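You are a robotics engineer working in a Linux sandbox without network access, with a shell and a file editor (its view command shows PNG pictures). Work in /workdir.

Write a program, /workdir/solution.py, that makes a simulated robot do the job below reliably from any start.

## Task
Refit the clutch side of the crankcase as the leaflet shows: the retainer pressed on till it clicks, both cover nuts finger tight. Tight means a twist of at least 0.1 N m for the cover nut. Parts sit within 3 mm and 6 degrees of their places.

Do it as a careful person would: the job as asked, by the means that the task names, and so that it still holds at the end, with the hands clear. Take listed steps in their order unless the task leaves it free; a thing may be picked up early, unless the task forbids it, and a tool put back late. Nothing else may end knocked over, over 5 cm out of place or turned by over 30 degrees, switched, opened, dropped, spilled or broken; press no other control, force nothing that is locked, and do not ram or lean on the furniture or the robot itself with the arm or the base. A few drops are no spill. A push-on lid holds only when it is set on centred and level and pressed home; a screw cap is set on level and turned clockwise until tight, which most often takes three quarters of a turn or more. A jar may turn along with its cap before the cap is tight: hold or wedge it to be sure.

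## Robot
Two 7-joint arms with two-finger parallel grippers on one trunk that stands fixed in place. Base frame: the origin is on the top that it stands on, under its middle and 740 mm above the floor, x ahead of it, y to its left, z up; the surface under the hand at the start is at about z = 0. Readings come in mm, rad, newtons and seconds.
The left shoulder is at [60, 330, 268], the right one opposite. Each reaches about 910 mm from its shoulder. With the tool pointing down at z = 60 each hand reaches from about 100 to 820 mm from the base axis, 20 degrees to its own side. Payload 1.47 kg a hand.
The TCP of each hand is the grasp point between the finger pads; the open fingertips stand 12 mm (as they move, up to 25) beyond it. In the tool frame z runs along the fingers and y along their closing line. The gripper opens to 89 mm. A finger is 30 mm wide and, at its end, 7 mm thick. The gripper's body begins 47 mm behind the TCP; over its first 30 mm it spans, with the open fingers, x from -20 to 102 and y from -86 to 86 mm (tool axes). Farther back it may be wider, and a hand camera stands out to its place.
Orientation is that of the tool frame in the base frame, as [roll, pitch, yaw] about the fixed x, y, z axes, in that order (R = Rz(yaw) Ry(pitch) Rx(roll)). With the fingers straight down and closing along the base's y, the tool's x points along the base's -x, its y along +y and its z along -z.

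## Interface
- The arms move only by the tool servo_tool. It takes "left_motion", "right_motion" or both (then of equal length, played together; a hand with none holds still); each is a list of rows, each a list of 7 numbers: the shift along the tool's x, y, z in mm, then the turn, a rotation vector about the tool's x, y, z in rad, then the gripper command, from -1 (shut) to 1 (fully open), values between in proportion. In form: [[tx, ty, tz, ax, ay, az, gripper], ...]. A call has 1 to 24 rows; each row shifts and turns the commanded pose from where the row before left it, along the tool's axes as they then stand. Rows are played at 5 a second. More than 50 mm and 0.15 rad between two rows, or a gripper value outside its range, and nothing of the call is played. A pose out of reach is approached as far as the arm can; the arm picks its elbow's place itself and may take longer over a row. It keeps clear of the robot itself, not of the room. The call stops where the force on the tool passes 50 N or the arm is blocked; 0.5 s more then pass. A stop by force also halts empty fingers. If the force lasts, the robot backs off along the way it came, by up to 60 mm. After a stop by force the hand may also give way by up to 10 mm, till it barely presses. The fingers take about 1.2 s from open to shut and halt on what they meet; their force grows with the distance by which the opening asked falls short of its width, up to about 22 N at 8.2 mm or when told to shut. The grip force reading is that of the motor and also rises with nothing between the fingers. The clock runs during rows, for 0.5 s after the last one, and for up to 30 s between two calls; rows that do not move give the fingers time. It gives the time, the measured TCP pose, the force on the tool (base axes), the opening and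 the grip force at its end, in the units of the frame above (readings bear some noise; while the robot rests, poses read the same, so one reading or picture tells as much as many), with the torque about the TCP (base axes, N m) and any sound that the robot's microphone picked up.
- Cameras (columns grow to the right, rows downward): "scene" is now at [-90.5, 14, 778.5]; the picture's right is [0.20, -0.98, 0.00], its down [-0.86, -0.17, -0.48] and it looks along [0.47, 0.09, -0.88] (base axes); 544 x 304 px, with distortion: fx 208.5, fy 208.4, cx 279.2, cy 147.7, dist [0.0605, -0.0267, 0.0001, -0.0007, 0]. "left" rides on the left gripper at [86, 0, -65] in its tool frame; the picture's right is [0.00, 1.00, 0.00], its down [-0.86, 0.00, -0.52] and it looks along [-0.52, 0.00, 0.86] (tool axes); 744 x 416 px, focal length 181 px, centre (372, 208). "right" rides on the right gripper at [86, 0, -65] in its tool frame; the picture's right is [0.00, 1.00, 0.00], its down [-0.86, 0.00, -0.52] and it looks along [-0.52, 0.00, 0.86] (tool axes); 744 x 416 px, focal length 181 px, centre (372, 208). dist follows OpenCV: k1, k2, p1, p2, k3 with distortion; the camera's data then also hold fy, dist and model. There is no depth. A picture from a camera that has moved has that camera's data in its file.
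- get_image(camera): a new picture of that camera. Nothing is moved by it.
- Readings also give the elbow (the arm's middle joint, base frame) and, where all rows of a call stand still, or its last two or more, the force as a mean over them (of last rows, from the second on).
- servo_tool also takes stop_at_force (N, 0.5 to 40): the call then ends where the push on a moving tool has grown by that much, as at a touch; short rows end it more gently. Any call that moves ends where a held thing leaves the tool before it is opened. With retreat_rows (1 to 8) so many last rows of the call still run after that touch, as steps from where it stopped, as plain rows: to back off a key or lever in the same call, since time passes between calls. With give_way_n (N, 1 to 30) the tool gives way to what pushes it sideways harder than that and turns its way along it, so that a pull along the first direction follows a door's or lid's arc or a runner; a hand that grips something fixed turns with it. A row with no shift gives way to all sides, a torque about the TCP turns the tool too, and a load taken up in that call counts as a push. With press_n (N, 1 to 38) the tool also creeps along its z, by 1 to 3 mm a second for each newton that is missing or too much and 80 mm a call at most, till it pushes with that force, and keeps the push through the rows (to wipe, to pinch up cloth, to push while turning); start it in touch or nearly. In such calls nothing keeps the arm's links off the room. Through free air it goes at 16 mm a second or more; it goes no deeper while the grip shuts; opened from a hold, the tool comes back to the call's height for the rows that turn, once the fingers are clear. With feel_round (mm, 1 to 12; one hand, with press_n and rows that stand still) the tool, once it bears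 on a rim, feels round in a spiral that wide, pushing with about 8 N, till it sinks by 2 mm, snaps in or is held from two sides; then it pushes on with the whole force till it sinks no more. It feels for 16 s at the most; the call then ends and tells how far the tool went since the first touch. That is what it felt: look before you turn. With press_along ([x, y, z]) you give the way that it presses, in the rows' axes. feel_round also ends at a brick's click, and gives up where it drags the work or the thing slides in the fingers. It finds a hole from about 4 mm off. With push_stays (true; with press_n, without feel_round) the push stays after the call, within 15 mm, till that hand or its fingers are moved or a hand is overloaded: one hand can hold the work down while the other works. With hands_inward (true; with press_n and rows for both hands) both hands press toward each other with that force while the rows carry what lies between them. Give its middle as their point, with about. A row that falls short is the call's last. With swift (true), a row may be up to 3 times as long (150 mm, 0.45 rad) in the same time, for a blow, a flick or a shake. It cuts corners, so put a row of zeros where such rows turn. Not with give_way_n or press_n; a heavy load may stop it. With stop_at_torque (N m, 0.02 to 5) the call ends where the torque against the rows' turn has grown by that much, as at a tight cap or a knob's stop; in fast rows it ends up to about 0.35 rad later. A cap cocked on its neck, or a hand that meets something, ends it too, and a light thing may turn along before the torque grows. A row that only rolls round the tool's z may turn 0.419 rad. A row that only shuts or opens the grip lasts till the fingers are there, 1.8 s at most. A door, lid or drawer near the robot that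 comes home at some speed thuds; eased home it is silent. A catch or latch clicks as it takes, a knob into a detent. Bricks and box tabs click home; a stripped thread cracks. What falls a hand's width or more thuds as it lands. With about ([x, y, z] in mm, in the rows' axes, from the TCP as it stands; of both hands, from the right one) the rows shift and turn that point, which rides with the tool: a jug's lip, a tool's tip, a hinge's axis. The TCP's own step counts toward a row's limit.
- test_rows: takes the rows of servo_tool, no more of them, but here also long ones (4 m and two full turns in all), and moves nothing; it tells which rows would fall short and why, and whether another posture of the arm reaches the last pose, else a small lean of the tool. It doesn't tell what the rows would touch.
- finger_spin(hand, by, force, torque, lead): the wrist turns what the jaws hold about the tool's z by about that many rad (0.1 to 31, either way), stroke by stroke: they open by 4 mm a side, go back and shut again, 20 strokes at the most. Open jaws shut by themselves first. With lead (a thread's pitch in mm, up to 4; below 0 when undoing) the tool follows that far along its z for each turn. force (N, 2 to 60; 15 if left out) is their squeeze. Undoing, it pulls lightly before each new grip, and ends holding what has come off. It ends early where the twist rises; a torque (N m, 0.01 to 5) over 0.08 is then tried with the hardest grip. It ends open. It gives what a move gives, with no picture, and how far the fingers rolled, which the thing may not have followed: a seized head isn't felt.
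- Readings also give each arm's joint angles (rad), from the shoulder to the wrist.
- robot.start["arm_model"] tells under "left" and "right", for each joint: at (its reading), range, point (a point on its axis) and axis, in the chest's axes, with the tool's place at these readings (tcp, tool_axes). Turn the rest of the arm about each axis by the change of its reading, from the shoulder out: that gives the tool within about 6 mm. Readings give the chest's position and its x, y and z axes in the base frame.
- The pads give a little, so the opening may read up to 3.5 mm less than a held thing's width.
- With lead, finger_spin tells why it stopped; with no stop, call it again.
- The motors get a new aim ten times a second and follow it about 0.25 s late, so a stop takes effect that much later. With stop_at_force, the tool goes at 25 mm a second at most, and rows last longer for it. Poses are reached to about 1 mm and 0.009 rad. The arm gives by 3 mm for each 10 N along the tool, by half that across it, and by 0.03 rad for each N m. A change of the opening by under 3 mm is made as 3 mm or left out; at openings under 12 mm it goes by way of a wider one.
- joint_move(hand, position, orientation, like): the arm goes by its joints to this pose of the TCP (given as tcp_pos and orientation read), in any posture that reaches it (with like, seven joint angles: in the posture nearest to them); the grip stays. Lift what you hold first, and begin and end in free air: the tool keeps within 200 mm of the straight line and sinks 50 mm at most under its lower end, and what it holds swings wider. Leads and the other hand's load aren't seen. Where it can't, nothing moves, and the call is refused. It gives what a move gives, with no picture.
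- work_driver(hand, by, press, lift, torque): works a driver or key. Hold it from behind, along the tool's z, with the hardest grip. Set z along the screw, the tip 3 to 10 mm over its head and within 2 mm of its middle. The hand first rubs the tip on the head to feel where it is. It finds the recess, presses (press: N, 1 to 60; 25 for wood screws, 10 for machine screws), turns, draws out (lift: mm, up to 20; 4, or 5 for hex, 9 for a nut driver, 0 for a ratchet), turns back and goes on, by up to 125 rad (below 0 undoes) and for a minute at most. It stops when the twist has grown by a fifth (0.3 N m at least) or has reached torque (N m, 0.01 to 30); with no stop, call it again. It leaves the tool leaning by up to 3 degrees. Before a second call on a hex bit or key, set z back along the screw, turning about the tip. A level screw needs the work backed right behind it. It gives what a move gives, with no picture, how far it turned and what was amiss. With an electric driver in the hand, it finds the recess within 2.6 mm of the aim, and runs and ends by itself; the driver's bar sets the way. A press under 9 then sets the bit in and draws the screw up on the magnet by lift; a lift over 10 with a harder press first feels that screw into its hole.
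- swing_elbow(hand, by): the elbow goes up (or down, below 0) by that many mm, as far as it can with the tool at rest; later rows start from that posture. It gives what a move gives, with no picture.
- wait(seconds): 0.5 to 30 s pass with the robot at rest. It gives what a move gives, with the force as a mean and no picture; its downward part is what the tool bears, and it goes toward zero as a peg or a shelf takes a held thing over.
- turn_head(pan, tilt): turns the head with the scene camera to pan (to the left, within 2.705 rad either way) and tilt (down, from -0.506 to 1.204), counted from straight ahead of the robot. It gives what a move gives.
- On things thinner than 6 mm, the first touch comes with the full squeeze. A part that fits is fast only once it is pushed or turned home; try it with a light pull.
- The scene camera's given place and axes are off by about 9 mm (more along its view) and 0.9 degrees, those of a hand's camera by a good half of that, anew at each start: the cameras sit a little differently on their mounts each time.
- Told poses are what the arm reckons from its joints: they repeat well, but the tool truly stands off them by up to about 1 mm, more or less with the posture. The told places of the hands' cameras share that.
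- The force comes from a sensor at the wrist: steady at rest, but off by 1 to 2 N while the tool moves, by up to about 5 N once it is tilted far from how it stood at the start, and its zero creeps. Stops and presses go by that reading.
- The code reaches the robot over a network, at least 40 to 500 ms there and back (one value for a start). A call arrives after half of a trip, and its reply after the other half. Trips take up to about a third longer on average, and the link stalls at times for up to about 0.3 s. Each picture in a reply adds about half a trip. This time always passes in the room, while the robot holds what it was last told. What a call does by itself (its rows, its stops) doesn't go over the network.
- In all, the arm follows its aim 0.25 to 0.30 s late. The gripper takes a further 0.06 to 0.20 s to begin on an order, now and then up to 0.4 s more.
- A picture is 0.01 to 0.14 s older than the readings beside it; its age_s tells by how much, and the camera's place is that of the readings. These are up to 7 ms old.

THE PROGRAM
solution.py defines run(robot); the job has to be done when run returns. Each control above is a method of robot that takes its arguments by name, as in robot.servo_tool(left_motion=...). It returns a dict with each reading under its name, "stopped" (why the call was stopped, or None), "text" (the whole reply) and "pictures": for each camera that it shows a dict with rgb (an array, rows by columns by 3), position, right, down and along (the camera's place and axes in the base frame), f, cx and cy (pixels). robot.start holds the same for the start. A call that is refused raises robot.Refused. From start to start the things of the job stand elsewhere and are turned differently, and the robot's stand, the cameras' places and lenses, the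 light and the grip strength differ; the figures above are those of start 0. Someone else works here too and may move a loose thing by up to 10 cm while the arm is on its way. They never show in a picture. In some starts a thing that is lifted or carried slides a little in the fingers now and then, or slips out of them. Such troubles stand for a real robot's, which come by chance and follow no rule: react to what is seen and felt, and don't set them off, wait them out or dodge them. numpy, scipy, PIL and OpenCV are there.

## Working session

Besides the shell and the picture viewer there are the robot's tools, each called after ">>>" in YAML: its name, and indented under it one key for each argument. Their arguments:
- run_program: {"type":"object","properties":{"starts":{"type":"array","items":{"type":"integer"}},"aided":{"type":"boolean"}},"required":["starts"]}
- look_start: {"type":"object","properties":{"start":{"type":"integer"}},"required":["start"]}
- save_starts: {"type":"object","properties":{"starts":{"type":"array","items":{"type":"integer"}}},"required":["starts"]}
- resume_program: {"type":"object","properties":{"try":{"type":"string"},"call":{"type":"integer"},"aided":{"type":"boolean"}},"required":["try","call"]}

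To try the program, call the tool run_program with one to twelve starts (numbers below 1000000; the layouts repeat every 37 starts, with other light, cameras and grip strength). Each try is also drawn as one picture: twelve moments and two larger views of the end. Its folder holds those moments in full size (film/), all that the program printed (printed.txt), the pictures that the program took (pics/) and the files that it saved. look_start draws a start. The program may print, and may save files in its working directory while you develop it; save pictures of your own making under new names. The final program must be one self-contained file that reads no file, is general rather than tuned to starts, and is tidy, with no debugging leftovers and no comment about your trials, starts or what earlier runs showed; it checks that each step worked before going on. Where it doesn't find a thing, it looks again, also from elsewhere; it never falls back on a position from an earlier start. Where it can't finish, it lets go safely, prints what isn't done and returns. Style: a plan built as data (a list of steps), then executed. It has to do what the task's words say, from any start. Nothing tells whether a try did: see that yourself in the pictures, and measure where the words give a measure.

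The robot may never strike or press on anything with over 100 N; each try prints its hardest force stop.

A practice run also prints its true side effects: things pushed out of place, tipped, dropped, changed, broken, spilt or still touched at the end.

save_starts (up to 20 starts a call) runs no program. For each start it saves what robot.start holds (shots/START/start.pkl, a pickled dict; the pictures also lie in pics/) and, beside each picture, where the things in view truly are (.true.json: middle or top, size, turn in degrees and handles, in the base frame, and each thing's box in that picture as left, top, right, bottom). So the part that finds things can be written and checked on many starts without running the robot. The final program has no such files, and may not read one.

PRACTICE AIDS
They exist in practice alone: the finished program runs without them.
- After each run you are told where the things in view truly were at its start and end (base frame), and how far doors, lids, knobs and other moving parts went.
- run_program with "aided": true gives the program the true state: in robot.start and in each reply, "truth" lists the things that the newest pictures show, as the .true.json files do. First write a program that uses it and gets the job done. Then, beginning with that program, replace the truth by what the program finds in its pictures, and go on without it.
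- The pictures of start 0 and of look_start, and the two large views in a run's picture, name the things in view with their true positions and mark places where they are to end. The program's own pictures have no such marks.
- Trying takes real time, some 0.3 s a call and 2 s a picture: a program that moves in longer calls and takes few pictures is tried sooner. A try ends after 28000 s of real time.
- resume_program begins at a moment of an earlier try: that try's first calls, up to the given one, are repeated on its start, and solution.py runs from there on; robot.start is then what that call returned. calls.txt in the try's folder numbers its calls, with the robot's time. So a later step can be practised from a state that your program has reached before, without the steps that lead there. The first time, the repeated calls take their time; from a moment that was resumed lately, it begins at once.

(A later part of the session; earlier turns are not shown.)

>>> resume_program:
  try: "051_start219"
  call: 168

```text
start 219: the program ran to its end; ended at 1151 s after 429 calls; force stops 0; side effects: none; picture: runs/056_start219/film.png
truly, at the start (base frame, mm): needle bearing middle [259.0, 421.0, 7.0], turned 144.0 degrees; clutch drum middle [308.0, 501.0, 19.0], turned 44.0 degrees; rim sprocket middle [389.0, 570.0, 4.0], turned -109.0 degrees; steel side plate middle [149.0, 40.0, 23.0], turned -82.0 degrees; sprocket cover middle [457.0, -63.0, 18.0], turned 111.0 degrees; push-on retainer middle [179.0, 290.0, 11.0], turned 106.0 degrees; cover nut middle [208.0, 157.0, 14.0], turned 23.0 degrees; clutch leaflet middle [576.0, 379.0, 133.0], turned -75.0 degrees; square parts board middle [218.0, 552.0, 8.0], turned -107.0 degrees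; narrow parts board middle [155.0, -4.0, 11.0], turned -82.0 degrees
truly, at the end (base frame, mm): needle bearing middle [253.0, 305.0, 74.0], turned 36.0 degrees; clutch drum middle [254.0, 305.0, 68.0], turned 30.0 degrees; rim sprocket middle [254.0, 305.0, 73.0], turned -151.0 degrees; steel side plate middle [149.0, 40.0, 23.0], turned -82.0 degrees; sprocket cover middle [457.0, -63.0, 18.0], turned 111.0 degrees; push-on retainer middle [175.0, 313.0, 10.0], turned 117.0 degrees; cover nut middle [208.0, 157.0, 14.0], turned 23.0 degrees; cover nut middle [62.0, 226.0, 6.0], turned 160.0 degrees
retainer pressed on: no grip on it is in reach
retainer pressed on: something is in the fingers' way
retainer pressed on: no grip on it is in reach
['retainer pressed on'] 1151
```

```bash
cd /workdir/dev; grep -v "raise\|comb\|shove? .* 0$\|bad post\|no route" ../runs/056_start219/debug.txt | sed -e 's/ hand would fall short: row//; s/the arm would meet//; s/rad; .*//' | awk '/STEP.* 349/{s=1} /STEP/&&!/ 349/{s=0} !s' | cut -c1-170 | grep -v "test_rows" | head -80
```

```text
seen cover on the studs [401.  218.6   1.7] tilt 0.5 yaw -158.5
seen side plate on the studs [ 264.4 -103.9   21. ] tilt 1.4 yaw 7.6
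seen retainer pressed on [ 15.9 -71.    7.6] tilt 35.5 yaw 89.7
seen first cover nut tight [  79.  -191.4   12.8] tilt 180.0 yaw -46.3
seen second cover nut tight [299.5 -85.8  21.7] tilt 0.0 yaw 150.7
STEP retainer pressed on 350
  inspect retainer 0.57 0.61 [ 16.  -71.4   8.9] tilt 37.8 yaw 97.8
  inspect retainer 0.62 0.64 [ 15.3 -71.3   7.2] tilt 35.6 yaw 83.9
  grip? cost 11.29 leans [-0.6  0. ] tool [ 15.5 -85.1  36. ] tilt 178.8 yaw 90.7 held [13.16 -0.   29.02] open 30.0 later inf
  grip? cost 12.49 leans [-0.6  0. ] tool [ 15.5 -85.1  37. ] tilt 178.8 yaw 90.7 held [13.16 -0.   30.02] open 30.0 later inf
  grip? cost 14.36 leans [-0.6  0. ] tool [ 17.1 -85.2  36.9] tilt 171.3 yaw 78.4 held [13.16  0.   30.02] open 30.0 later inf
  grip? cost 13.69 leans [-0.6  0. ] tool [ 15.5 -85.1  38. ] tilt 178.8 yaw 90.7 held [13.16  0.   31.02] open 30.0 later inf
  grip? cost 15.56 leans [-0.6  0. ] tool [ 17.2 -85.3  37.8] tilt 171.3 yaw 78.4 held [13.16  0.   31.02] open 30.0 later inf
  grip? cost 18.07 leans [-0.6   0.15] tool [ 12.7 -81.4  39. ] tilt 168.0 yaw 101.7 held [13.82 -0.   30.5 ] open 23.0 later inf
  shove? pushes [-120.     -0.26    0.  ] 1
  grip? cost 10.73 leans [0.15 0.  ] tool [-101.4  -72.9   28.7] tilt 171.4 yaw -156.1 held [-0.84 -0.   28.93] open 30.0 later inf
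  shove? pushes [45.   0.1  0. ] 6
  shove? pushes [25.    0.05  0.  ] 12
  shove? pushes [-80.    -0.18   0.  ] 3
  shove? pushes [-25.    -0.05   0.  ] 23
  shove? pushes [-45.   -0.1   0. ] 4
  shove? drags [110.97 -45.68   0.  ] 9
  grip? cost 8.89 leans [-0.  0.] tool [ 126.3 -119.8   27.9] tilt 180.0 yaw 173.9 held [ 0.  0. 28.] open 30.0 later inf
  shove? drags [ 73.98 -30.45   0.  ] 8
  grip? cost 8.89 leans [-0.  0.] tool [  89.3 -104.5   27.9] tilt 180.0 yaw 173.9 held [ 0.  0. 28.] open 30.0 later inf
  shove? drags [80.    0.18  0.  ] 5
  shove? drags [-120.     -0.26    0.  ] 3
  grip? cost 10.73 leans [0.15 0.  ] tool [-101.4  -72.9   28.7] tilt 171.4 yaw -156.1 held [-0.84 -0.   28.93] open 30.0 later inf
  shove? drags [120.     0.26   0.  ] 3
  shove? drags [ 85.04 -84.67   0.  ] 2
  grip? cost 9.68 leans [0.15 0.  ] tool [ 101.7 -155.5   28.7] tilt 171.4 yaw -111.1 held [-0.84  0.   28.93] open 30.0 later inf
  shove? drags [ 41.61 -17.13   0.  ] 6
  grip? cost 10.55 leans [0.15 0.  ] tool [ 57.2 -92.7  29.4] tilt 171.4 yaw -81.1 held [-5.84 -0.   28.93] open 30.0 later inf
  shove? drags [ 31.89 -31.75   0.  ] 5
  grip? cost 9.43 leans [-0.  0.] tool [  47.3 -105.8   27.9] tilt 180.0 yaw 53.9 held [ 0.  0. 28.] open 30.0 later inf
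  shove? drags [ 56.69 -56.44   0.  ] 3
  grip? cost 9.45 leans [-0.  0.] tool [  72.1 -130.5   27.9] tilt 180.0 yaw 53.9 held [ 0.  0. 28.] open 30.0 later inf
  shove? drags [45.   0.1  0. ] 10
  shove? drags [25.    0.05  0.  ] 12
  shove? drags [23.12 -9.52  0.  ] 7
  shove? drags [ 17.72 -17.64   0.  ] 7
  grip? cost 10.38 leans [-0.  0.] tool [ 33.1 -91.7  27.9] tilt 180.0 yaw 83.9 held [ 0.  0. 28.] open 30.0 later inf
  shove? drags [-80.    -0.18   0.  ] 4
  shove? drags [-25.    -0.05   0.  ] 11
  shove? drags [-45.   -0.1   0. ] 7
  shove? pushes [-25.    -0.05   0.  ] 42
  shove? pushes [-45.   -0.1   0. ] 8
  shove? drags [110.97 -45.68   0.  ] 3
  grip? cost 10.78 leans [-0.45  0.  ] tool [ 127.4 -119.3   30.9] tilt 154.2 yaw 23.9 held [12.44 -0.   28.44] open 30.0 later inf
  shove? drags [ 73.98 -30.45   0.  ] 3
  grip? cost 11.41 leans [-0.45  0.  ] tool [  90.5 -104.7   30.9] tilt 154.2 yaw -6.1 held [12.44  0.   28.44] open 30.0 later inf
  shove? drags [80.    0.18  0.  ] 3
  shove? drags [120.     0.26   0.  ] 3
  shove? drags [ 85.04 -84.67   0.  ] 6
  grip? cost 11.33 leans [-0.45  0.  ] tool [ 101.5 -158.3   30.9] tilt 154.2 yaw 23.9 held [12.44 -0.   28.44] open 30.0 later inf
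  shove? drags [ 41.61 -17.13   0.  ] 6
  grip? cost 13.30 leans [0.6 0. ] tool [ 60.4 -95.5  31.3] tilt 145.6 yaw 128.9 held [-13.16  -0.    29.02] open 30.0 later inf
  shove? drags [ 31.89 -31.75   0.  ] 7
  grip? cost 12.54 leans [-0.45  0.  ] tool [  48.4 -106.    30.9] tilt 154.2 yaw -6.1 held [12.44  0.   28.44] open 30.0 later inf
  shove? drags [ 56.69 -56.44   0.  ] 5
  grip? cost 11.74 leans [-0.45  0.  ] tool [  73.1 -130.1   30.9] tilt 154.2 yaw 23.9 held [12.44 -0.   28.44] open 30.0 later inf
  shove? drags [45.   0.1  0. ] 6
  shove? drags [25.    0.05  0.  ] 6
  shove? drags [23.12 -9.52  0.  ] 7
  shove? drags [ 17.72 -17.64   0.  ] 7
  grip? cost 14.28 leans [0.6 0. ] tool [ 37.5 -95.   31.3] tilt 145.6 yaw 143.9 held [-13.16   0.    29.02] open 23.0 later inf
  shove? drags [-25.    -0.05   0.  ] 2
  shove? drags [-23.08  -9.62   0.  ] 2
!! retainer pressed on: no grip on it is in reach
STEP retainer pressed on 544
  inspect retainer 0.59 0.63 [ 15.9 -71.1   7.9] tilt 38.2 yaw 90.1
  inspect retainer 0.61 0.6 [ 15.5 -71.1   7.1] tilt 37.8 yaw 91.8
  grip? cost 13.78 leans [-0.6   0.15] tool [ 15.3 -82.2  37.7] tilt 174.8 yaw 88.6 held [13.82 -0.   29.5 ] open 30.0 later inf
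  grip? cost 17.07 leans [-0.6   0.15] tool [ 12.5 -82.4  38.5] tilt 169.0 yaw 99.6 held [13.82 -0.   30.5 ] open 30.0 later inf
  shove? pushes [-120.     -0.26    0.  ] 1
  shove? pushes [45.   0.1  0. ] 6
  shove? pushes [25.    0.05  0.  ] 12
  shove? pushes [-80.    -0.18   0.  ] 3
  shove? pushes [-25.    -0.05   0.  ] 23
  shove pushes [ 50.  -79.   39.7] tilt 180.0 yaw 30.1 [-25.    -0.05   0.  ]
```

```bash
cd /workdir; ls; ls dev; wc -l dev/p*.py; grep -n "tries\[" dev/p10_job.py
```

```text
dev
pics
runs
shots
solution.py
start0
tmp
__pycache__
ba0.py
base.py
build.py
data.py
dimfit.py
dv.py
e1.py
e2.py
e3.py
e4.py
e5.py
e6.py
ed.py
ex.py
fitcase.py
fitparts.py
fix1.py
fix10.py
fix11.py
fix12.py
fix13.py
fix2.py
fix3.py
fix4.py
fix5.py
fix6.py
fix7.py
fix8.py
fix9.py
fx.py
lg.py
mont.py
off.py
p10_job.py
p1_geom.py
p2_shapes.py
p3_vision.py
p4_hand.py
p5_room.py
p6_look.py
p7_find.py
p8_bench.py
p9_grip.py
pb.py
probe.py
probe2.py
sm.sh
t1.py
t_34.py
t_arm.py
t_cache.py
t_case.py
t_close.py
t_comb.py
t_common.py
t_dims.py
t_elbow.py
t_false.py
t_fc.py
t_fc2.py
t_fc3.py
t_g.py
t_g2.py
t_h.py
t_h2.py
t_h3.py
t_h4.py
t_h5.py
t_hover.py
t_hv.py
t_hv2.py
t_hv3.py
t_hv4.py
t_layout.py
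t_ly.py
t_map.py
t_merit.py
t_one.py
t_pad.py
t_pdims.py
t_plan.py
t_r.py
t_reg.py
t_spr.py
t_spr2.py
t_start.py
t_survey.py
t_v.py
t_w.py
t_w2.py
t_w3.py
t_w4.py
util.py
v0.py
vw.py
   503 dev/p10_job.py
   172 dev/p1_geom.py
   112 dev/p2_shapes.py
   293 dev/p3_vision.py
   217 dev/p4_hand.py
   143 dev/p5_room.py
    48 dev/p6_look.py
   246 dev/p7_find.py
   231 dev/p8_bench.py
   154 dev/p9_grip.py
    29 dev/pb.py
     4 dev/probe.py
    15 dev/probe2.py
  2167 total
136:            if not np.isfinite(costs).any() or self.tries[step] < 2 and not next(self.grips(step, end, False), None):
293:        if slid or likeness(part, seen, [shot]) < (0.4 if part.oblong else 0.13) * (1 - 0.13 * self.tries[step]):
471:            if self.tries[step] >= MOST_TRIES:
473:            self.tries[step] += 1
476:                self.attempt(step, lambda: self.free_hand(step, afresh=self.tries[step] > 1))
477:                self.tries[step] += 3 * isinstance(trouble, Setback)
```

```bash
cd /workdir; cat dev/p10_job.py
```

```text
from p9_grip import *
#---
# ---------------------------------------------------------------- the job

@dataclass(eq=False)
class Step:
    name: str
    part: Part
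    seat: tuple                              # where the part's foot belongs, on the crankcase
    entry: float                             # the foot's height where it meets the shaft or stud
    finish: str                              # "slide", "click" or "screw"
    feeler: tuple                            # where (x), how far open and how high the fingers feel it
    engaged: float = 0.0                     # a height of the foot below which nothing can catch it
    drop: float = 0.0                        # how far above its seat it may be let go
    keyed: bool = False                      # whether it has to be turned like the part before it


PLAN = [
    Step("needle bearing on the shaft", BEARING, (0, 0, 66.3), 84.5, "slide", (0, 13, 81), 76),
    Step("clutch drum on the bearing", DRUM, (0, 0, 55), 71, "slide", (0, 32, 69), 65),
    Step("rim sprocket on the splines", SPROCKET, (0, 0, 69), 84.5, "slide", (0, 29, 78), 76.5, keyed=True),
    Step("retainer pressed on", RETAINER, (0, 0, 81), 84.5, "click", (0, 0, 91)),
    Step("side plate on the studs", PLATE, (90, 0, 70), 103, "slide", (90, 33, 72), 87, drop=9),
    Step("cover on the studs", COVER, (0, 0, 72), 103, "slide", (90, 24, 95), 84),
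    Step("first cover nut tight", NUT, (STUDS[0], 0, 95), 103, "screw", (STUDS[0], 9, 107)),
    Step("second cover nut tight", NUT, (STUDS[1], 0, 95), 103, "screw", (STUDS[1], 9, 107)),
]
MOST_TRIES = 8
THREAD_PITCH = 1.25
TWISTS = (0.15,) * 4 + (0.125,) * 4          # N m; the lesser is for a grip that slips at the greater


def step_before(step):
    return PLAN[PLAN.index(step) - 1] if step is not PLAN[0] else None


class Fitter:
    def __init__(self, robot, bench):
        self.robot, self.bench, self.room = robot, bench, bench.room
        self.fitted = {}                     # by step: the pose of its part
        self.tries = dict.fromkeys(PLAN, 0)
        self.failed = []                     # tool poses at which a grip came to nothing
        self.shoved = []                     # a step for each time that its part was shoved
        self.doubted = None                  # a step whose part may have been disturbed since
        self.rejected = None                 # a step whose part has failed its check
        self.stuck = None                    # a step whose part has withstood a pull

    @property
    def hand(self):
        return self.bench.hand

    # ------------------------------------------------------------ picking up and setting down

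    def seats(self, step):
        """All poses at which the step's part is at home."""
        case, period = self.bench.case, step.part.period
        if step.part is NUT or not period:
            period = np.pi / 12
        turn = heading(self.fitted[step_before(step)][:, 0]) - heading(case[:, 0]) if step.keyed else 0
        return np.array([case @ frame(step.seat, UP * (turn + yaw)) for yaw in np.arange(0, 6.28, period)])

    def seat_efforts(self, step, grips, slack=1):
        """For each grip and each seat, how hard it is to set the part there."""
        tools = (self.seats(step)[None] @ grips[:, None]).reshape(-1, 4, 4)
        efforts = self.room.without(step).effort(self.hand, tools, [step.part.width + 9], -step.drop - slack)
        return efforts.reshape(len(grips), -1)

    def can_reach(self, tool, above, opening=None, then=()):
        route = self.room.route(self.hand, shifted(tool, above * UP), opening)
        return route is not None and self.hand.can_follow(route, tool, *then)

    def grips(self, step, pose, direct):
        """The grips that keep clear of everything, the best first."""
        hand, room, part = self.hand, self.room.without(step), step.part
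        flat = lies_flat(part, pose, self.bench.ground)
        grips, widths, spares, costs = pinches_on(part) if flat else grips_on(part, pose)
        tools = pose @ grips
        direct = direct & (widths == part.width) & (part.oblong or (tilt_of(pose) < LEVEL) & (grips[:, 2, 2] < -0.999))
        costs += hand.strain(tools)
        for failed in self.failed:
            costs += 1.5 * (norm(tools[:, :3, 3] - failed[:3, 3]) < 25) * (tools[:, :3, 1] @ failed[:3, 1]) ** 8
        order = np.argsort(costs + DETOUR * ~direct)[:np.isfinite(costs).sum()]
        for first in range(0, len(order), 1200):
            batch = order[first:first + 1200]
            efforts = np.full((len(batch), 2), np.inf)
            for width in np.unique(widths[batch]):
                same = widths[batch] == width
                for narrow in (0, 1):
                    openings = width + 2, width + JAW_PLAY / (1 + narrow)
                    efforts[same, narrow] = room.effort(hand, tools[batch[same]], openings, -3 if flat else 1.2) + narrow
            total, later = costs[batch] + efforts.min(1), np.full(len(batch), np.inf)
            hopeful = [k for k in np.argsort(total) if direct[batch[k]] and np.isfinite(total[k])][:300]
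            if hopeful:
                later[hopeful] = self.seat_efforts(step, grips[batch[hopeful]]).min(1)
            total += np.where(np.isfinite(later), later, DETOUR + later.min(initial=DETOUR))
            for k in unlike(tools[batch], total, 10):
                best = batch[k]
                opening = widths[best] + JAW_PLAY / (1 + efforts[k].argmin())
                log("  grip?", "cost %.2f" % total[k], "leans", np.ravel(Load(part, inverse(grips[best]), widths[best]).leans()), "tool", self.bench.say(tools[best]), "held", inverse(grips[best])[:3, 3], "open", opening, "later %.1f" % later[k])  #dbg
                yield Grip(inverse(grips[best]), widths[best], opening, spares[best], flat, later[k] < np.inf)

    def choose_grip(self, step, pose, direct):
        """The best grip that the arm can get to, if there is any."""
        grips = self.grips(step, pose, direct)
        return next((grip for grip in grips if self.can_reach(pose @ inverse(grip.held), 35, grip.opening)), None)

    def fetch(self, step, pose):
        """Has the other hand bring a part into the open, if it can get at it."""
        bench = self.bench
        if norm((pose[:3, 3] - bench.helper.shoulder)[:2]) > 760:
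            return False
        bench.work_with(bench.helper, pose[:3, 3])
        if grip := self.choose_grip(step, pose, False):
            self.take_hold(step, pose, [], grip)
            self.lift_off(step)
            self.set_down(step)
        moved = grip is not None or self.shove(step, pose)
        bench.work_with(bench.worker)
        return moved

    def shove(self, step, pose):
        """Slides a cornered part with the shut fingertips to where there is room to grip it;
        after a failed try, to anywhere more in the open."""
        hand, room, part = self.hand, self.room.without(step), step.part
        push_first = (tilt_of(pose) > LEVEL) != self.shoved.count(step) % 2
        shifts = shoves_for(part, pose, room, self.bench.worker.shoulder)
        for strokes, shift in product((pushes, drags) if push_first else (drags, pushes), shifts):
            stages, costs = strokes(part, pose, shift, room)
            costs = costs.copy()
            for stage in stages:
                open_yet = np.isfinite(costs)
                costs[open_yet] += room.effort(hand, stage[open_yet], [0], 0) * 3 / len(stages)
            middle = carry(pose, part.middle) + shift
            end = part.resting(np.r_[middle[:2], room.height(middle)], UP * heading(pose[:, 0]))
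            log("  shove?", strokes.__name__, shift @ self.bench.case[:3, :3], np.isfinite(costs).sum())  #dbg
            if not np.isfinite(costs).any() or self.tries[step] < 2 and not next(self.grips(step, end, False), None):
                continue
            for k in unlike(stages[0], costs, 6):
                if self.can_reach(stages[0][k], 30, 0, then=[stages[-1][k]]):
                    log("  shove", strokes.__name__, self.bench.say(stages[0][k]), shift @ self.bench.case[:3, :3])  #dbg
                    self.room.travel(hand, shifted(stages[0][k], 30 * UP), 0, rest=4)
                    hand.sink(shifted(stages[0][k], -8 * UP), 2.5)
                    self.press(4, shifted(hand.pose, shift), stop_at_force=15)
                    hand.rise(30, step=8)
                    self.shoved.append(step)
                    self.bench.lay(step, end)
                    return True
        return False

    def turn_over(self, step, pose):
        """Turns the cover right side up if it has fallen on its back."""
        if step.part is not COVER or tilt_of(pose) < UPTURNED:
            return False
        hand, room, width, opening = self.hand, self.room.without(step), 57, 72
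        ways = [(room.effort(hand, way, [opening], 0).mean(), way) for way in turnovers(pose)]
        for effort, way in sorted(ways, key=lambda way: way[0]):
            log("  turn over?", effort)  #dbg
            if np.isfinite(effort) and self.can_reach(way[0], 35, opening, then=way[::-5][::-1]):
                self.take_hold(step, pose, [], Grip(inverse(way[0]) @ pose, width, opening, 5, False, False))
                self.bench.lay(step, COVER.resting(carry(pose, COVER.middle) * (1, 1, 0), UP * heading(-pose[:, 0])))
                hand.load = None
                if not hand.play(way[1:], stop_at_force=12):
                    hand.sink(shifted(hand.pose, -hand.pose[2, 3] * UP), 2.5)
                log("  turned", hand.opening, hand.force, hand.reply["stopped"])  #dbg
                self.let_go(2 * JAW_PLAY)
                return True
        return False

    def seen_again(self, part, pose, shots):
        """The pose of a resting part, corrected by a new picture, and its likeness there.
        The helper, whose camera is not calibrated, goes by what the other camera saw."""
        if self.hand is self.bench.helper:
            return pose, 1.0
        shot = self.hand.look()
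        if tilt_of(pose) < LEVEL:
            seen = refine(part.shape, pose, [shot], (2, 2, 0, 0, 0, 0.05 * bool(part.period)))
        else:
            seen = refine(part.shape, pose, shots + [shot], (2, 2, 2, 0.05, 0.05, 0.05))
        log("  again", seen[:3, 3] - pose[:3, 3], round(likeness(part, seen, [shot]), 2))  #dbg
        return seen, likeness(part, seen, [shot])

    def take_hold(self, step, pose, shots, grip):
        hand, bench, part = self.hand, self.bench, step.part
        self.room.travel(hand, shifted(pose @ inverse(grip.held), 35 * UP), grip.opening, rest=2)
        pose, score = self.seen_again(part, pose, shots)
        if score < 0.3 * SURE and tilt_of(pose) < UPTURNED:
            raise Mishap("it is no longer where it was")
        tool = pose @ inverse(grip.held)
        self.failed.append(tool)
        free = hand.sink(shifted(tool, 22 * UP), 4, 5) and hand.sink(shifted(tool, 8 * UP), 4, 5) and hand.sink(tool)
        if not free:
            log("  touched", hand.pose[2, 3] - tool[2, 3], hand.force, "spare", grip.spare)  #dbg
            hand.rise(max(tip_reach(grip.width) - tip_reach(grip.opening), 0) + 0.4)
            if hand.pose[2, 3] - tool[2, 3] > grip.spare + 1:
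                raise Mishap("something is in the fingers' way")
        if grip.scrapes:
            self.press(6)
        hand.set_opening(0)
        log("  shut", hand.opening, hand.pose[:3, 3] - tool[:3, 3], hand.force)  #dbg
        if not part.width - 3.5 - 2 * grip.scrapes < hand.opening < grip.width + 3.5:
            hand.set_opening(grip.opening)
            raise Mishap("the fingers missed it")
        self.failed.pop()
        across = hand.pose[:3, 1]
        pose = shifted(pose, across * ((hand.pose @ grip.held - pose)[:3, 3] @ across))
        pose = self.seen_again(part, pose, shots)[0]
        hand.load = Load(part, inverse(hand.pose) @ pose, min(hand.opening, part.width))
        log("  held", hand.load.held[:3, 3])  #dbg
        bench.lay(step, None)

    def lift_off(self, step):
        pose = self.hand.pose @ self.hand.load.held
        if not self.hand.rise(25, step=5, stop_at_force=15):
            self.bench.lay(step, pose)
            self.let_go()
            self.stuck = step
            raise Mishap("it does not come free")

    def set_down(self, step):
        """Sets the held part down level, on a bare spot where it is easy to grip."""
        hand, room, view, load = self.hand, self.room, self.bench.view, self.hand.load
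        case = self.bench.case
        bare = ndimage.binary_closing(view.green, np.ones((3, 3))) & (room.height(view.points) == 0)
        clear = ndimage.distance_transform_edt(bare) * CELL
        spots = view.points[::14, ::14][clear[::14, ::14] > 30]
        shoulder = self.bench.worker.shoulder
        out = (spots - shoulder)[:, :2]
        tools, costs = [], []
        for yaw, (lean, tilt) in product(np.arange(12) * np.pi / 6, load.leans()):
            tool = pointing_down((0, 0, 0), yaw, lean)
            part = load.part.resting(np.zeros(3), (tool @ load.held)[:3, :3])
            tools.append(shifted(np.tile(part @ inverse(load.held), (len(spots), 1, 1)), spots))
            cells = (spots[:, None] + carry(part, load.part.hull) - view.points[0, 0]) @ case[:3, :2] / CELL
            gap = ndimage.map_coordinates(clear, np.moveaxis(cells, -1, 0), order=0).min(1)
            turn = wrap(heading(part[:, 0]) - np.arctan2(out[:, 1], out[:, 0])
                        - heading(case[:, 0]) + heading(case[:3, 3] - shoulder))
            costs.append(np.maximum(45 - gap, 0) / 10 + 9 * (gap < 4) + np.abs(norm(out) - 420) / 200
                         + norm(spots - hand.pose[:3, 3]) / 400 + norm(spots - case[:3, 3]) / 300
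                         + load.part.oblong * np.abs(turn) + 15 * tilt)
        tools = np.concatenate(tools)
        costs = np.concatenate(costs) + room.effort(hand, shifted(tools, 20 * UP), [FULL_OPENING], 0)
        for k in unlike(tools, costs, 15):
            if self.can_reach(tools[k], 25):
                break
        else:
            raise Mishap("there is no place to set it down")
        room.travel(hand, shifted(tools[k], 25 * UP))
        hand.sink(shifted(tools[k], -4 * UP), 2.5)
        log("  set down", self.bench.say(hand.pose @ load.held), hand.reply["stopped"])  #dbg
        self.bench.lay(step, hand.pose @ load.held)
        self.let_go(JAW_PLAY)

    def let_go(self, play=9.0):
        self.hand.load = None
        self.hand.set_opening(self.hand.opening + play)
        self.hand.rise(30, step=8)

    # ------------------------------------------------------------ fitting

    def foot(self):
        return (self.hand.pose @ self.hand.load.held)[2, 3]

    def lower(self, height, aim=None):
        """Lowers the held part, in line with a tool pose, until its foot is this high. Tells whether it touched."""
        aim = self.hand.pose if aim is None else aim
        free = self.hand.sink(shifted(aim, UP * (height - (aim @ self.hand.load.held)[2, 3])))
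        log("  lowered", self.bench.say(self.hand.pose @ self.hand.load.held), not free)  #dbg
        return not free

    def press(self, force, end=None, **options):
        """Presses straight down, perhaps on the way to another pose. Tells whether something clicked."""
        way = [] if end is None else [self.hand.pose] * 2 + straight(self.hand.pose, end, 4)
        self.hand.play(way, rest=3, press_n=force, press_along=[float(x) for x in -self.hand.pose[2, :3]], **options)
        log("  press", force, options, self.bench.say(self.hand.pose @ (self.hand.load.held if self.hand.load else np.eye(4))), self.hand.reply["stopped"], [x for x in self.hand.reply["text"].split("\n") if "heard" in x or "went" in x])  #dbg
        return "snap" in self.hand.reply["text"] or "click" in self.hand.reply["text"]

    def line_up(self, step):
        """Brings the held part right over its seat. Gives the tool's pose for the seat."""
        hand, load, part = self.hand, self.hand.load, step.part
        above, grip, seats = step.entry - step.seat[2] + 10, inverse(load.held), self.seats(step)
        for k in unlike(seats, self.seat_efforts(step, grip[None], slack=4)[0], 8):
            if self.can_reach(seats[k] @ grip, above):
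                break
        else:
            raise Mishap("the seat is out of reach with this grip")
        self.room.travel(hand, shifted(seats[k] @ grip, above * UP), rest=2)
        shot = hand.look()
        carried = hand.pose @ load.held
        seen = as_carried(part, carried, shot)
        case = refine(CASE, self.bench.case, [shot], (1, 1, 0, 0, 0, 0.003))
        log("  hover", "slid", (inverse(hand.pose) @ seen - load.held)[:3, 3], np.degrees(rotvec(seen @ inverse(carried))), round(likeness(part, seen, [shot]), 2), "case", (case - self.bench.case)[:3, 3], round(agreement(CASE, case, [shot])[0], 2), "open", hand.opening)  #dbg
        slid = norm(seen[:3, 3] - carried[:3, 3]) > 2.5 and not part.oblong
        if slid or likeness(part, seen, [shot]) < (0.4 if part.oblong else 0.13) * (1 - 0.13 * self.tries[step]):
            raise Mishap("it has shifted in the fingers")
        load.held = inverse(hand.pose) @ seen
        aim = case @ inverse(self.bench.case) @ seats[k] @ inverse(load.held)
        hand.sink(shifted(aim, (above - 7) * UP), 4, 5)
        return aim

    def slide(self, step, aim):
        """Lowers the part over its shaft or studs, and feels for the way in where it catches."""
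        self.lower(step.seat[2] - 1, aim)
        for force, width, height in ((8, 3, step.seat[2] + step.drop + 3), (10, 4, step.engaged), (12, 5, step.engaged)):
            if self.foot() > height:
                self.press(force, feel_round=width)
                self.lower(step.seat[2] - 1)
        if self.foot() > step.engaged:
            raise Mishap("it does not go on")
        self.let_go()

    def click(self, step, aim):
        self.lower(step.seat[2], aim)
        if not (self.press(16) or self.press(18, feel_round=3) or self.press(22, feel_round=4)):
            raise Mishap("no click was heard")
        self.let_go()

    def spin(self, way, **options):
        """Turns the nut in the fingers, clockwise if way is 1. Gives the reason if it ended early."""
        hand = self.hand
        hand.note(self.robot.finger_spin(hand=hand.name, by=31 * way, force=20, lead=THREAD_PITCH * way, **options))
        log("  spin", options, self.bench.say(hand.pose), hand.reply["stopped"], [x for x in hand.reply["text"].split("\n") if "rolled" in x or "heard" in x], hand.opening, hand.joints[6])  #dbg
        return hand.reply["stopped"]

    def screw(self, step, aim):
        """Runs the nut down until it has withstood the twist twice in a row."""
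        if self.foot() > step.entry and not self.lower(step.entry - 4.5, aim):
            raise Mishap("it does not meet the stud")
        self.hand.load, proofs = None, 0
        for twist in TWISTS:
            reason = self.spin(1, torque=TWISTS[-1] if proofs else twist)
            proofs = proofs + 1 if reason and "torque asked for" in reason else 0
            if proofs == 2 or reason and not proofs:
                break
        self.let_go(6)
        if not proofs:
            raise Mishap("it did not come tight")

    def unscrew(self, step):
        hand, load = self.hand, self.hand.load
        self.bench.lay(step, hand.pose @ load.held)
        hand.load = None
        for _ in range(5):
            if self.spin(-1) or hand.opening < NUT.width + 3:
                break
        if abs(hand.opening - NUT.width) > 3:
            self.let_go(6)
            raise Mishap("it does not come off the stud")
        hand.load = load
        self.bench.lay(step, None)

    def check(self, step):
        """Looks at the fitted part and feels how high it stands."""
        hand, bench, part = self.hand, self.bench, step.part
        x, opening, top = step.feeler
        seat = self.seats(step)[0]
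        self.fitted.pop(step, None)
        bench.lay(step, seat)
        yaws = heading(bench.case[:, 0]) + np.arange(0, 6.28, np.pi if part.oblong else np.pi / 6)
        tools = np.array([pointing_down(carry(bench.case, (x, 0, top + tip_reach(opening))), yaw) for yaw in yaws])
        tool = tools[np.argmin(hand.strain(tools) + norm(tools[:, :3, 0] - hand.pose[:3, 0]) / 4)]
        self.room.travel(hand, shifted(tool, UP * (112 - top)), 60, rest=2)
        shot = hand.look()
        pose = refine(part.shape, spun(part, seat, [shot]), [shot], (1, 1, 0, 0, 0, 0.05))
        score = likeness(part, pose, [shot])
        hand.set_opening(opening)
        if hand.sink(shifted(tool, 5 * UP), 4, 5):
            hand.sink(shifted(tool, -4 * UP), 1)
        proud = hand.pose[2, 3] - tool[2, 3]
        log("  check", bench.say(pose), round(score, 2), "proud %.1f" % proud, hand.opening)  #dbg
        hand.rise(115 - top, step=10)
        if score < 0.12 or not -3 < proud < 2 or bench.is_bare_pad(part, pose, [shot]):
            self.rejected = step
            raise Mishap(f"the {part.name} does not sit right")
        self.fitted[step] = frame(seat[:3, 3], pose[:3, :3])
        bench.lay(step, None)
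        bench.fix(step, part.shape, self.fitted[step], part.shape)

    def is_home(self, step, pose):
        """Whether a part that was found on the crankcase needs no more than a check."""
        seats = self.seats(step)
        near = norm(seats[0, :3, 3] - pose[:3, 3]) < 3 and np.abs(seats - pose)[:, :3, :3].max((1, 2)).min() < 0.14
        return near and (step.finish == "slide" or step.finish == "click" and self.stuck is step)

    def pick_up(self, step, trust):
        """Takes a part for the step, setting it down and gripping it anew until it is held squarely.
        With `trust`, a part that is found at home or on its stud stays there. Tells whether it was lifted."""
        for _ in range(6):
            pose, shots = self.bench.locate(step)
            off_seat = norm((pose[:3, 3] - carry(self.bench.case, step.seat))[:2])
            at_seat = pose[2, 3] > 50 and off_seat < 15 + step.part.size[1] / 2
            on_stud = step.finish == "screw" and at_seat and off_seat < 3 and tilt_of(pose) < 0.25
            if tilt_of(pose) < LEVEL or on_stud:
                pose = frame(pose[:3, 3], UP * heading(pose[:, 0]))
            if trust and self.is_home(step, pose):
                return False
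            if self.doubted and not at_seat:
                doubted, self.doubted = self.doubted, None
                self.check(doubted)
                continue
            grip = self.choose_grip(step, pose, on_stud or not at_seat)
            if grip is None or sum(norm(tool[:3, 3] - pose[:3, 3]) < 60 for tool in self.failed) > 2:
                self.failed.clear()
                cramped = norm((pose[:3, 3] - self.hand.shoulder)[:2]) < 160
                means = (self.fetch, self.shove) if cramped else (self.shove, self.fetch)
                if not at_seat and any(move(step, pose) for move in (self.turn_over, *means)):
                    continue
            if grip is None:
                raise Mishap("no grip on it is in reach")
            self.take_hold(step, pose, shots, grip)
            if on_stud and trust and grip.direct:
                return False
            if on_stud:
                self.unscrew(step)
            self.lift_off(step)
            if grip.direct:
                return True
            self.set_down(step)
        raise Mishap("it could not be gripped squarely")

    def fit(self, step):
        self.bench.work_with(self.bench.worker)
        if self.hand.wound_up():
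            self.regroup()
        lifted = self.pick_up(step, trust=self.rejected is not step)
        if self.hand.load:
            self.rejected = None
            aim = self.line_up(step) if lifted else self.hand.pose
            self.doubted = step_before(step)
            self.bench.loose[step] = self.seats(step)[0]
            getattr(self, step.finish)(step, aim)
        self.check(step)
        self.doubted = None

    def regroup(self):
        self.room.regroup(self.hand, heading(self.bench.case[:3, 3] - self.hand.shoulder))

    def free_hand(self, step, afresh):
        """After a mishap: sets down what is still held, or notes where it fell, and backs off.
        With `afresh`, the arm goes back to its plainest posture."""
        hand = self.hand
        for ease in (lambda: self.lift_off(step), self.regroup, self.regroup):
            if hand.load and hand.holds() and not self.attempt(step, ease):
                self.attempt(step, lambda: self.set_down(step))
        if hand.load and not hand.holds():
            pose = hand.pose @ hand.load.held
            middle = carry(pose, step.part.middle)
            self.bench.lay(step, step.part.resting(np.r_[middle[:2], self.bench.ground.height(middle)], pose[:3, :3]))
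            hand.load = None
        elif hand.load:
            load, hand.load = hand.load, None
            hand.sink(shifted(hand.pose, -hand.pose[2, 3] * UP), 2.5)
            self.bench.lay(step, hand.pose @ load.held)
            self.let_go()
        hand.rise(30, step=10)
        if afresh:
            self.attempt(step, self.regroup)

    def attempt(self, step, action):
        """Carries out an action for the step. Gives the trouble that ended it, if there was any."""
        try:
            action()
        except (Mishap, self.robot.Refused) as trouble:
            print(f"{step.name}: {trouble}")
            return trouble
        return None

    def work_through(self, plan):
        """Fits the parts in their order, each with a few tries. Gives the steps that are not done."""
        while waiting := [step for step in plan if step not in self.fitted]:
            step = waiting[0]
            if self.tries[step] >= MOST_TRIES:
                break
            self.tries[step] += 1
            log("STEP", step.name, round(self.hand.reply["time"]))  #dbg
            if trouble := self.attempt(step, lambda: self.fit(step)):
                self.attempt(step, lambda: self.free_hand(step, afresh=self.tries[step] > 1))
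                self.tries[step] += 3 * isinstance(trouble, Setback)
        self.hand.rise(100)
        return waiting


def unlike(poses, costs, most):
    """The indices of the cheapest poses, passing over those that are much like an earlier one."""
    costs = costs.copy()
    for _ in range(most):
        if not np.isfinite(costs).any():
            return
        k = costs.argmin()
        yield k
        gaps = np.abs(poses - poses[k])
        costs[(gaps[:, :3, :3].max((1, 2)) < 0.2) & (gaps[:, :3, 3].max(1) < 80)] = np.inf


def run(robot):
    bench = Bench(robot)
    try:
        bench.get_to_know(robot, PLAN)
    except (Mishap, robot.Refused) as trouble:
        print(f"Nothing is fitted: {trouble}")
        return
    waiting = Fitter(robot, bench).work_through(PLAN)
    log("END", round(bench.hand.reply["time"]), "mem", __import__("resource").getrusage(0).ru_maxrss // 1024, "cpu", round(__import__("time").process_time()))  #dbg
    print("Not done: " + "; ".join(step.name for step in waiting) if waiting else "All is fitted and checked.")
```

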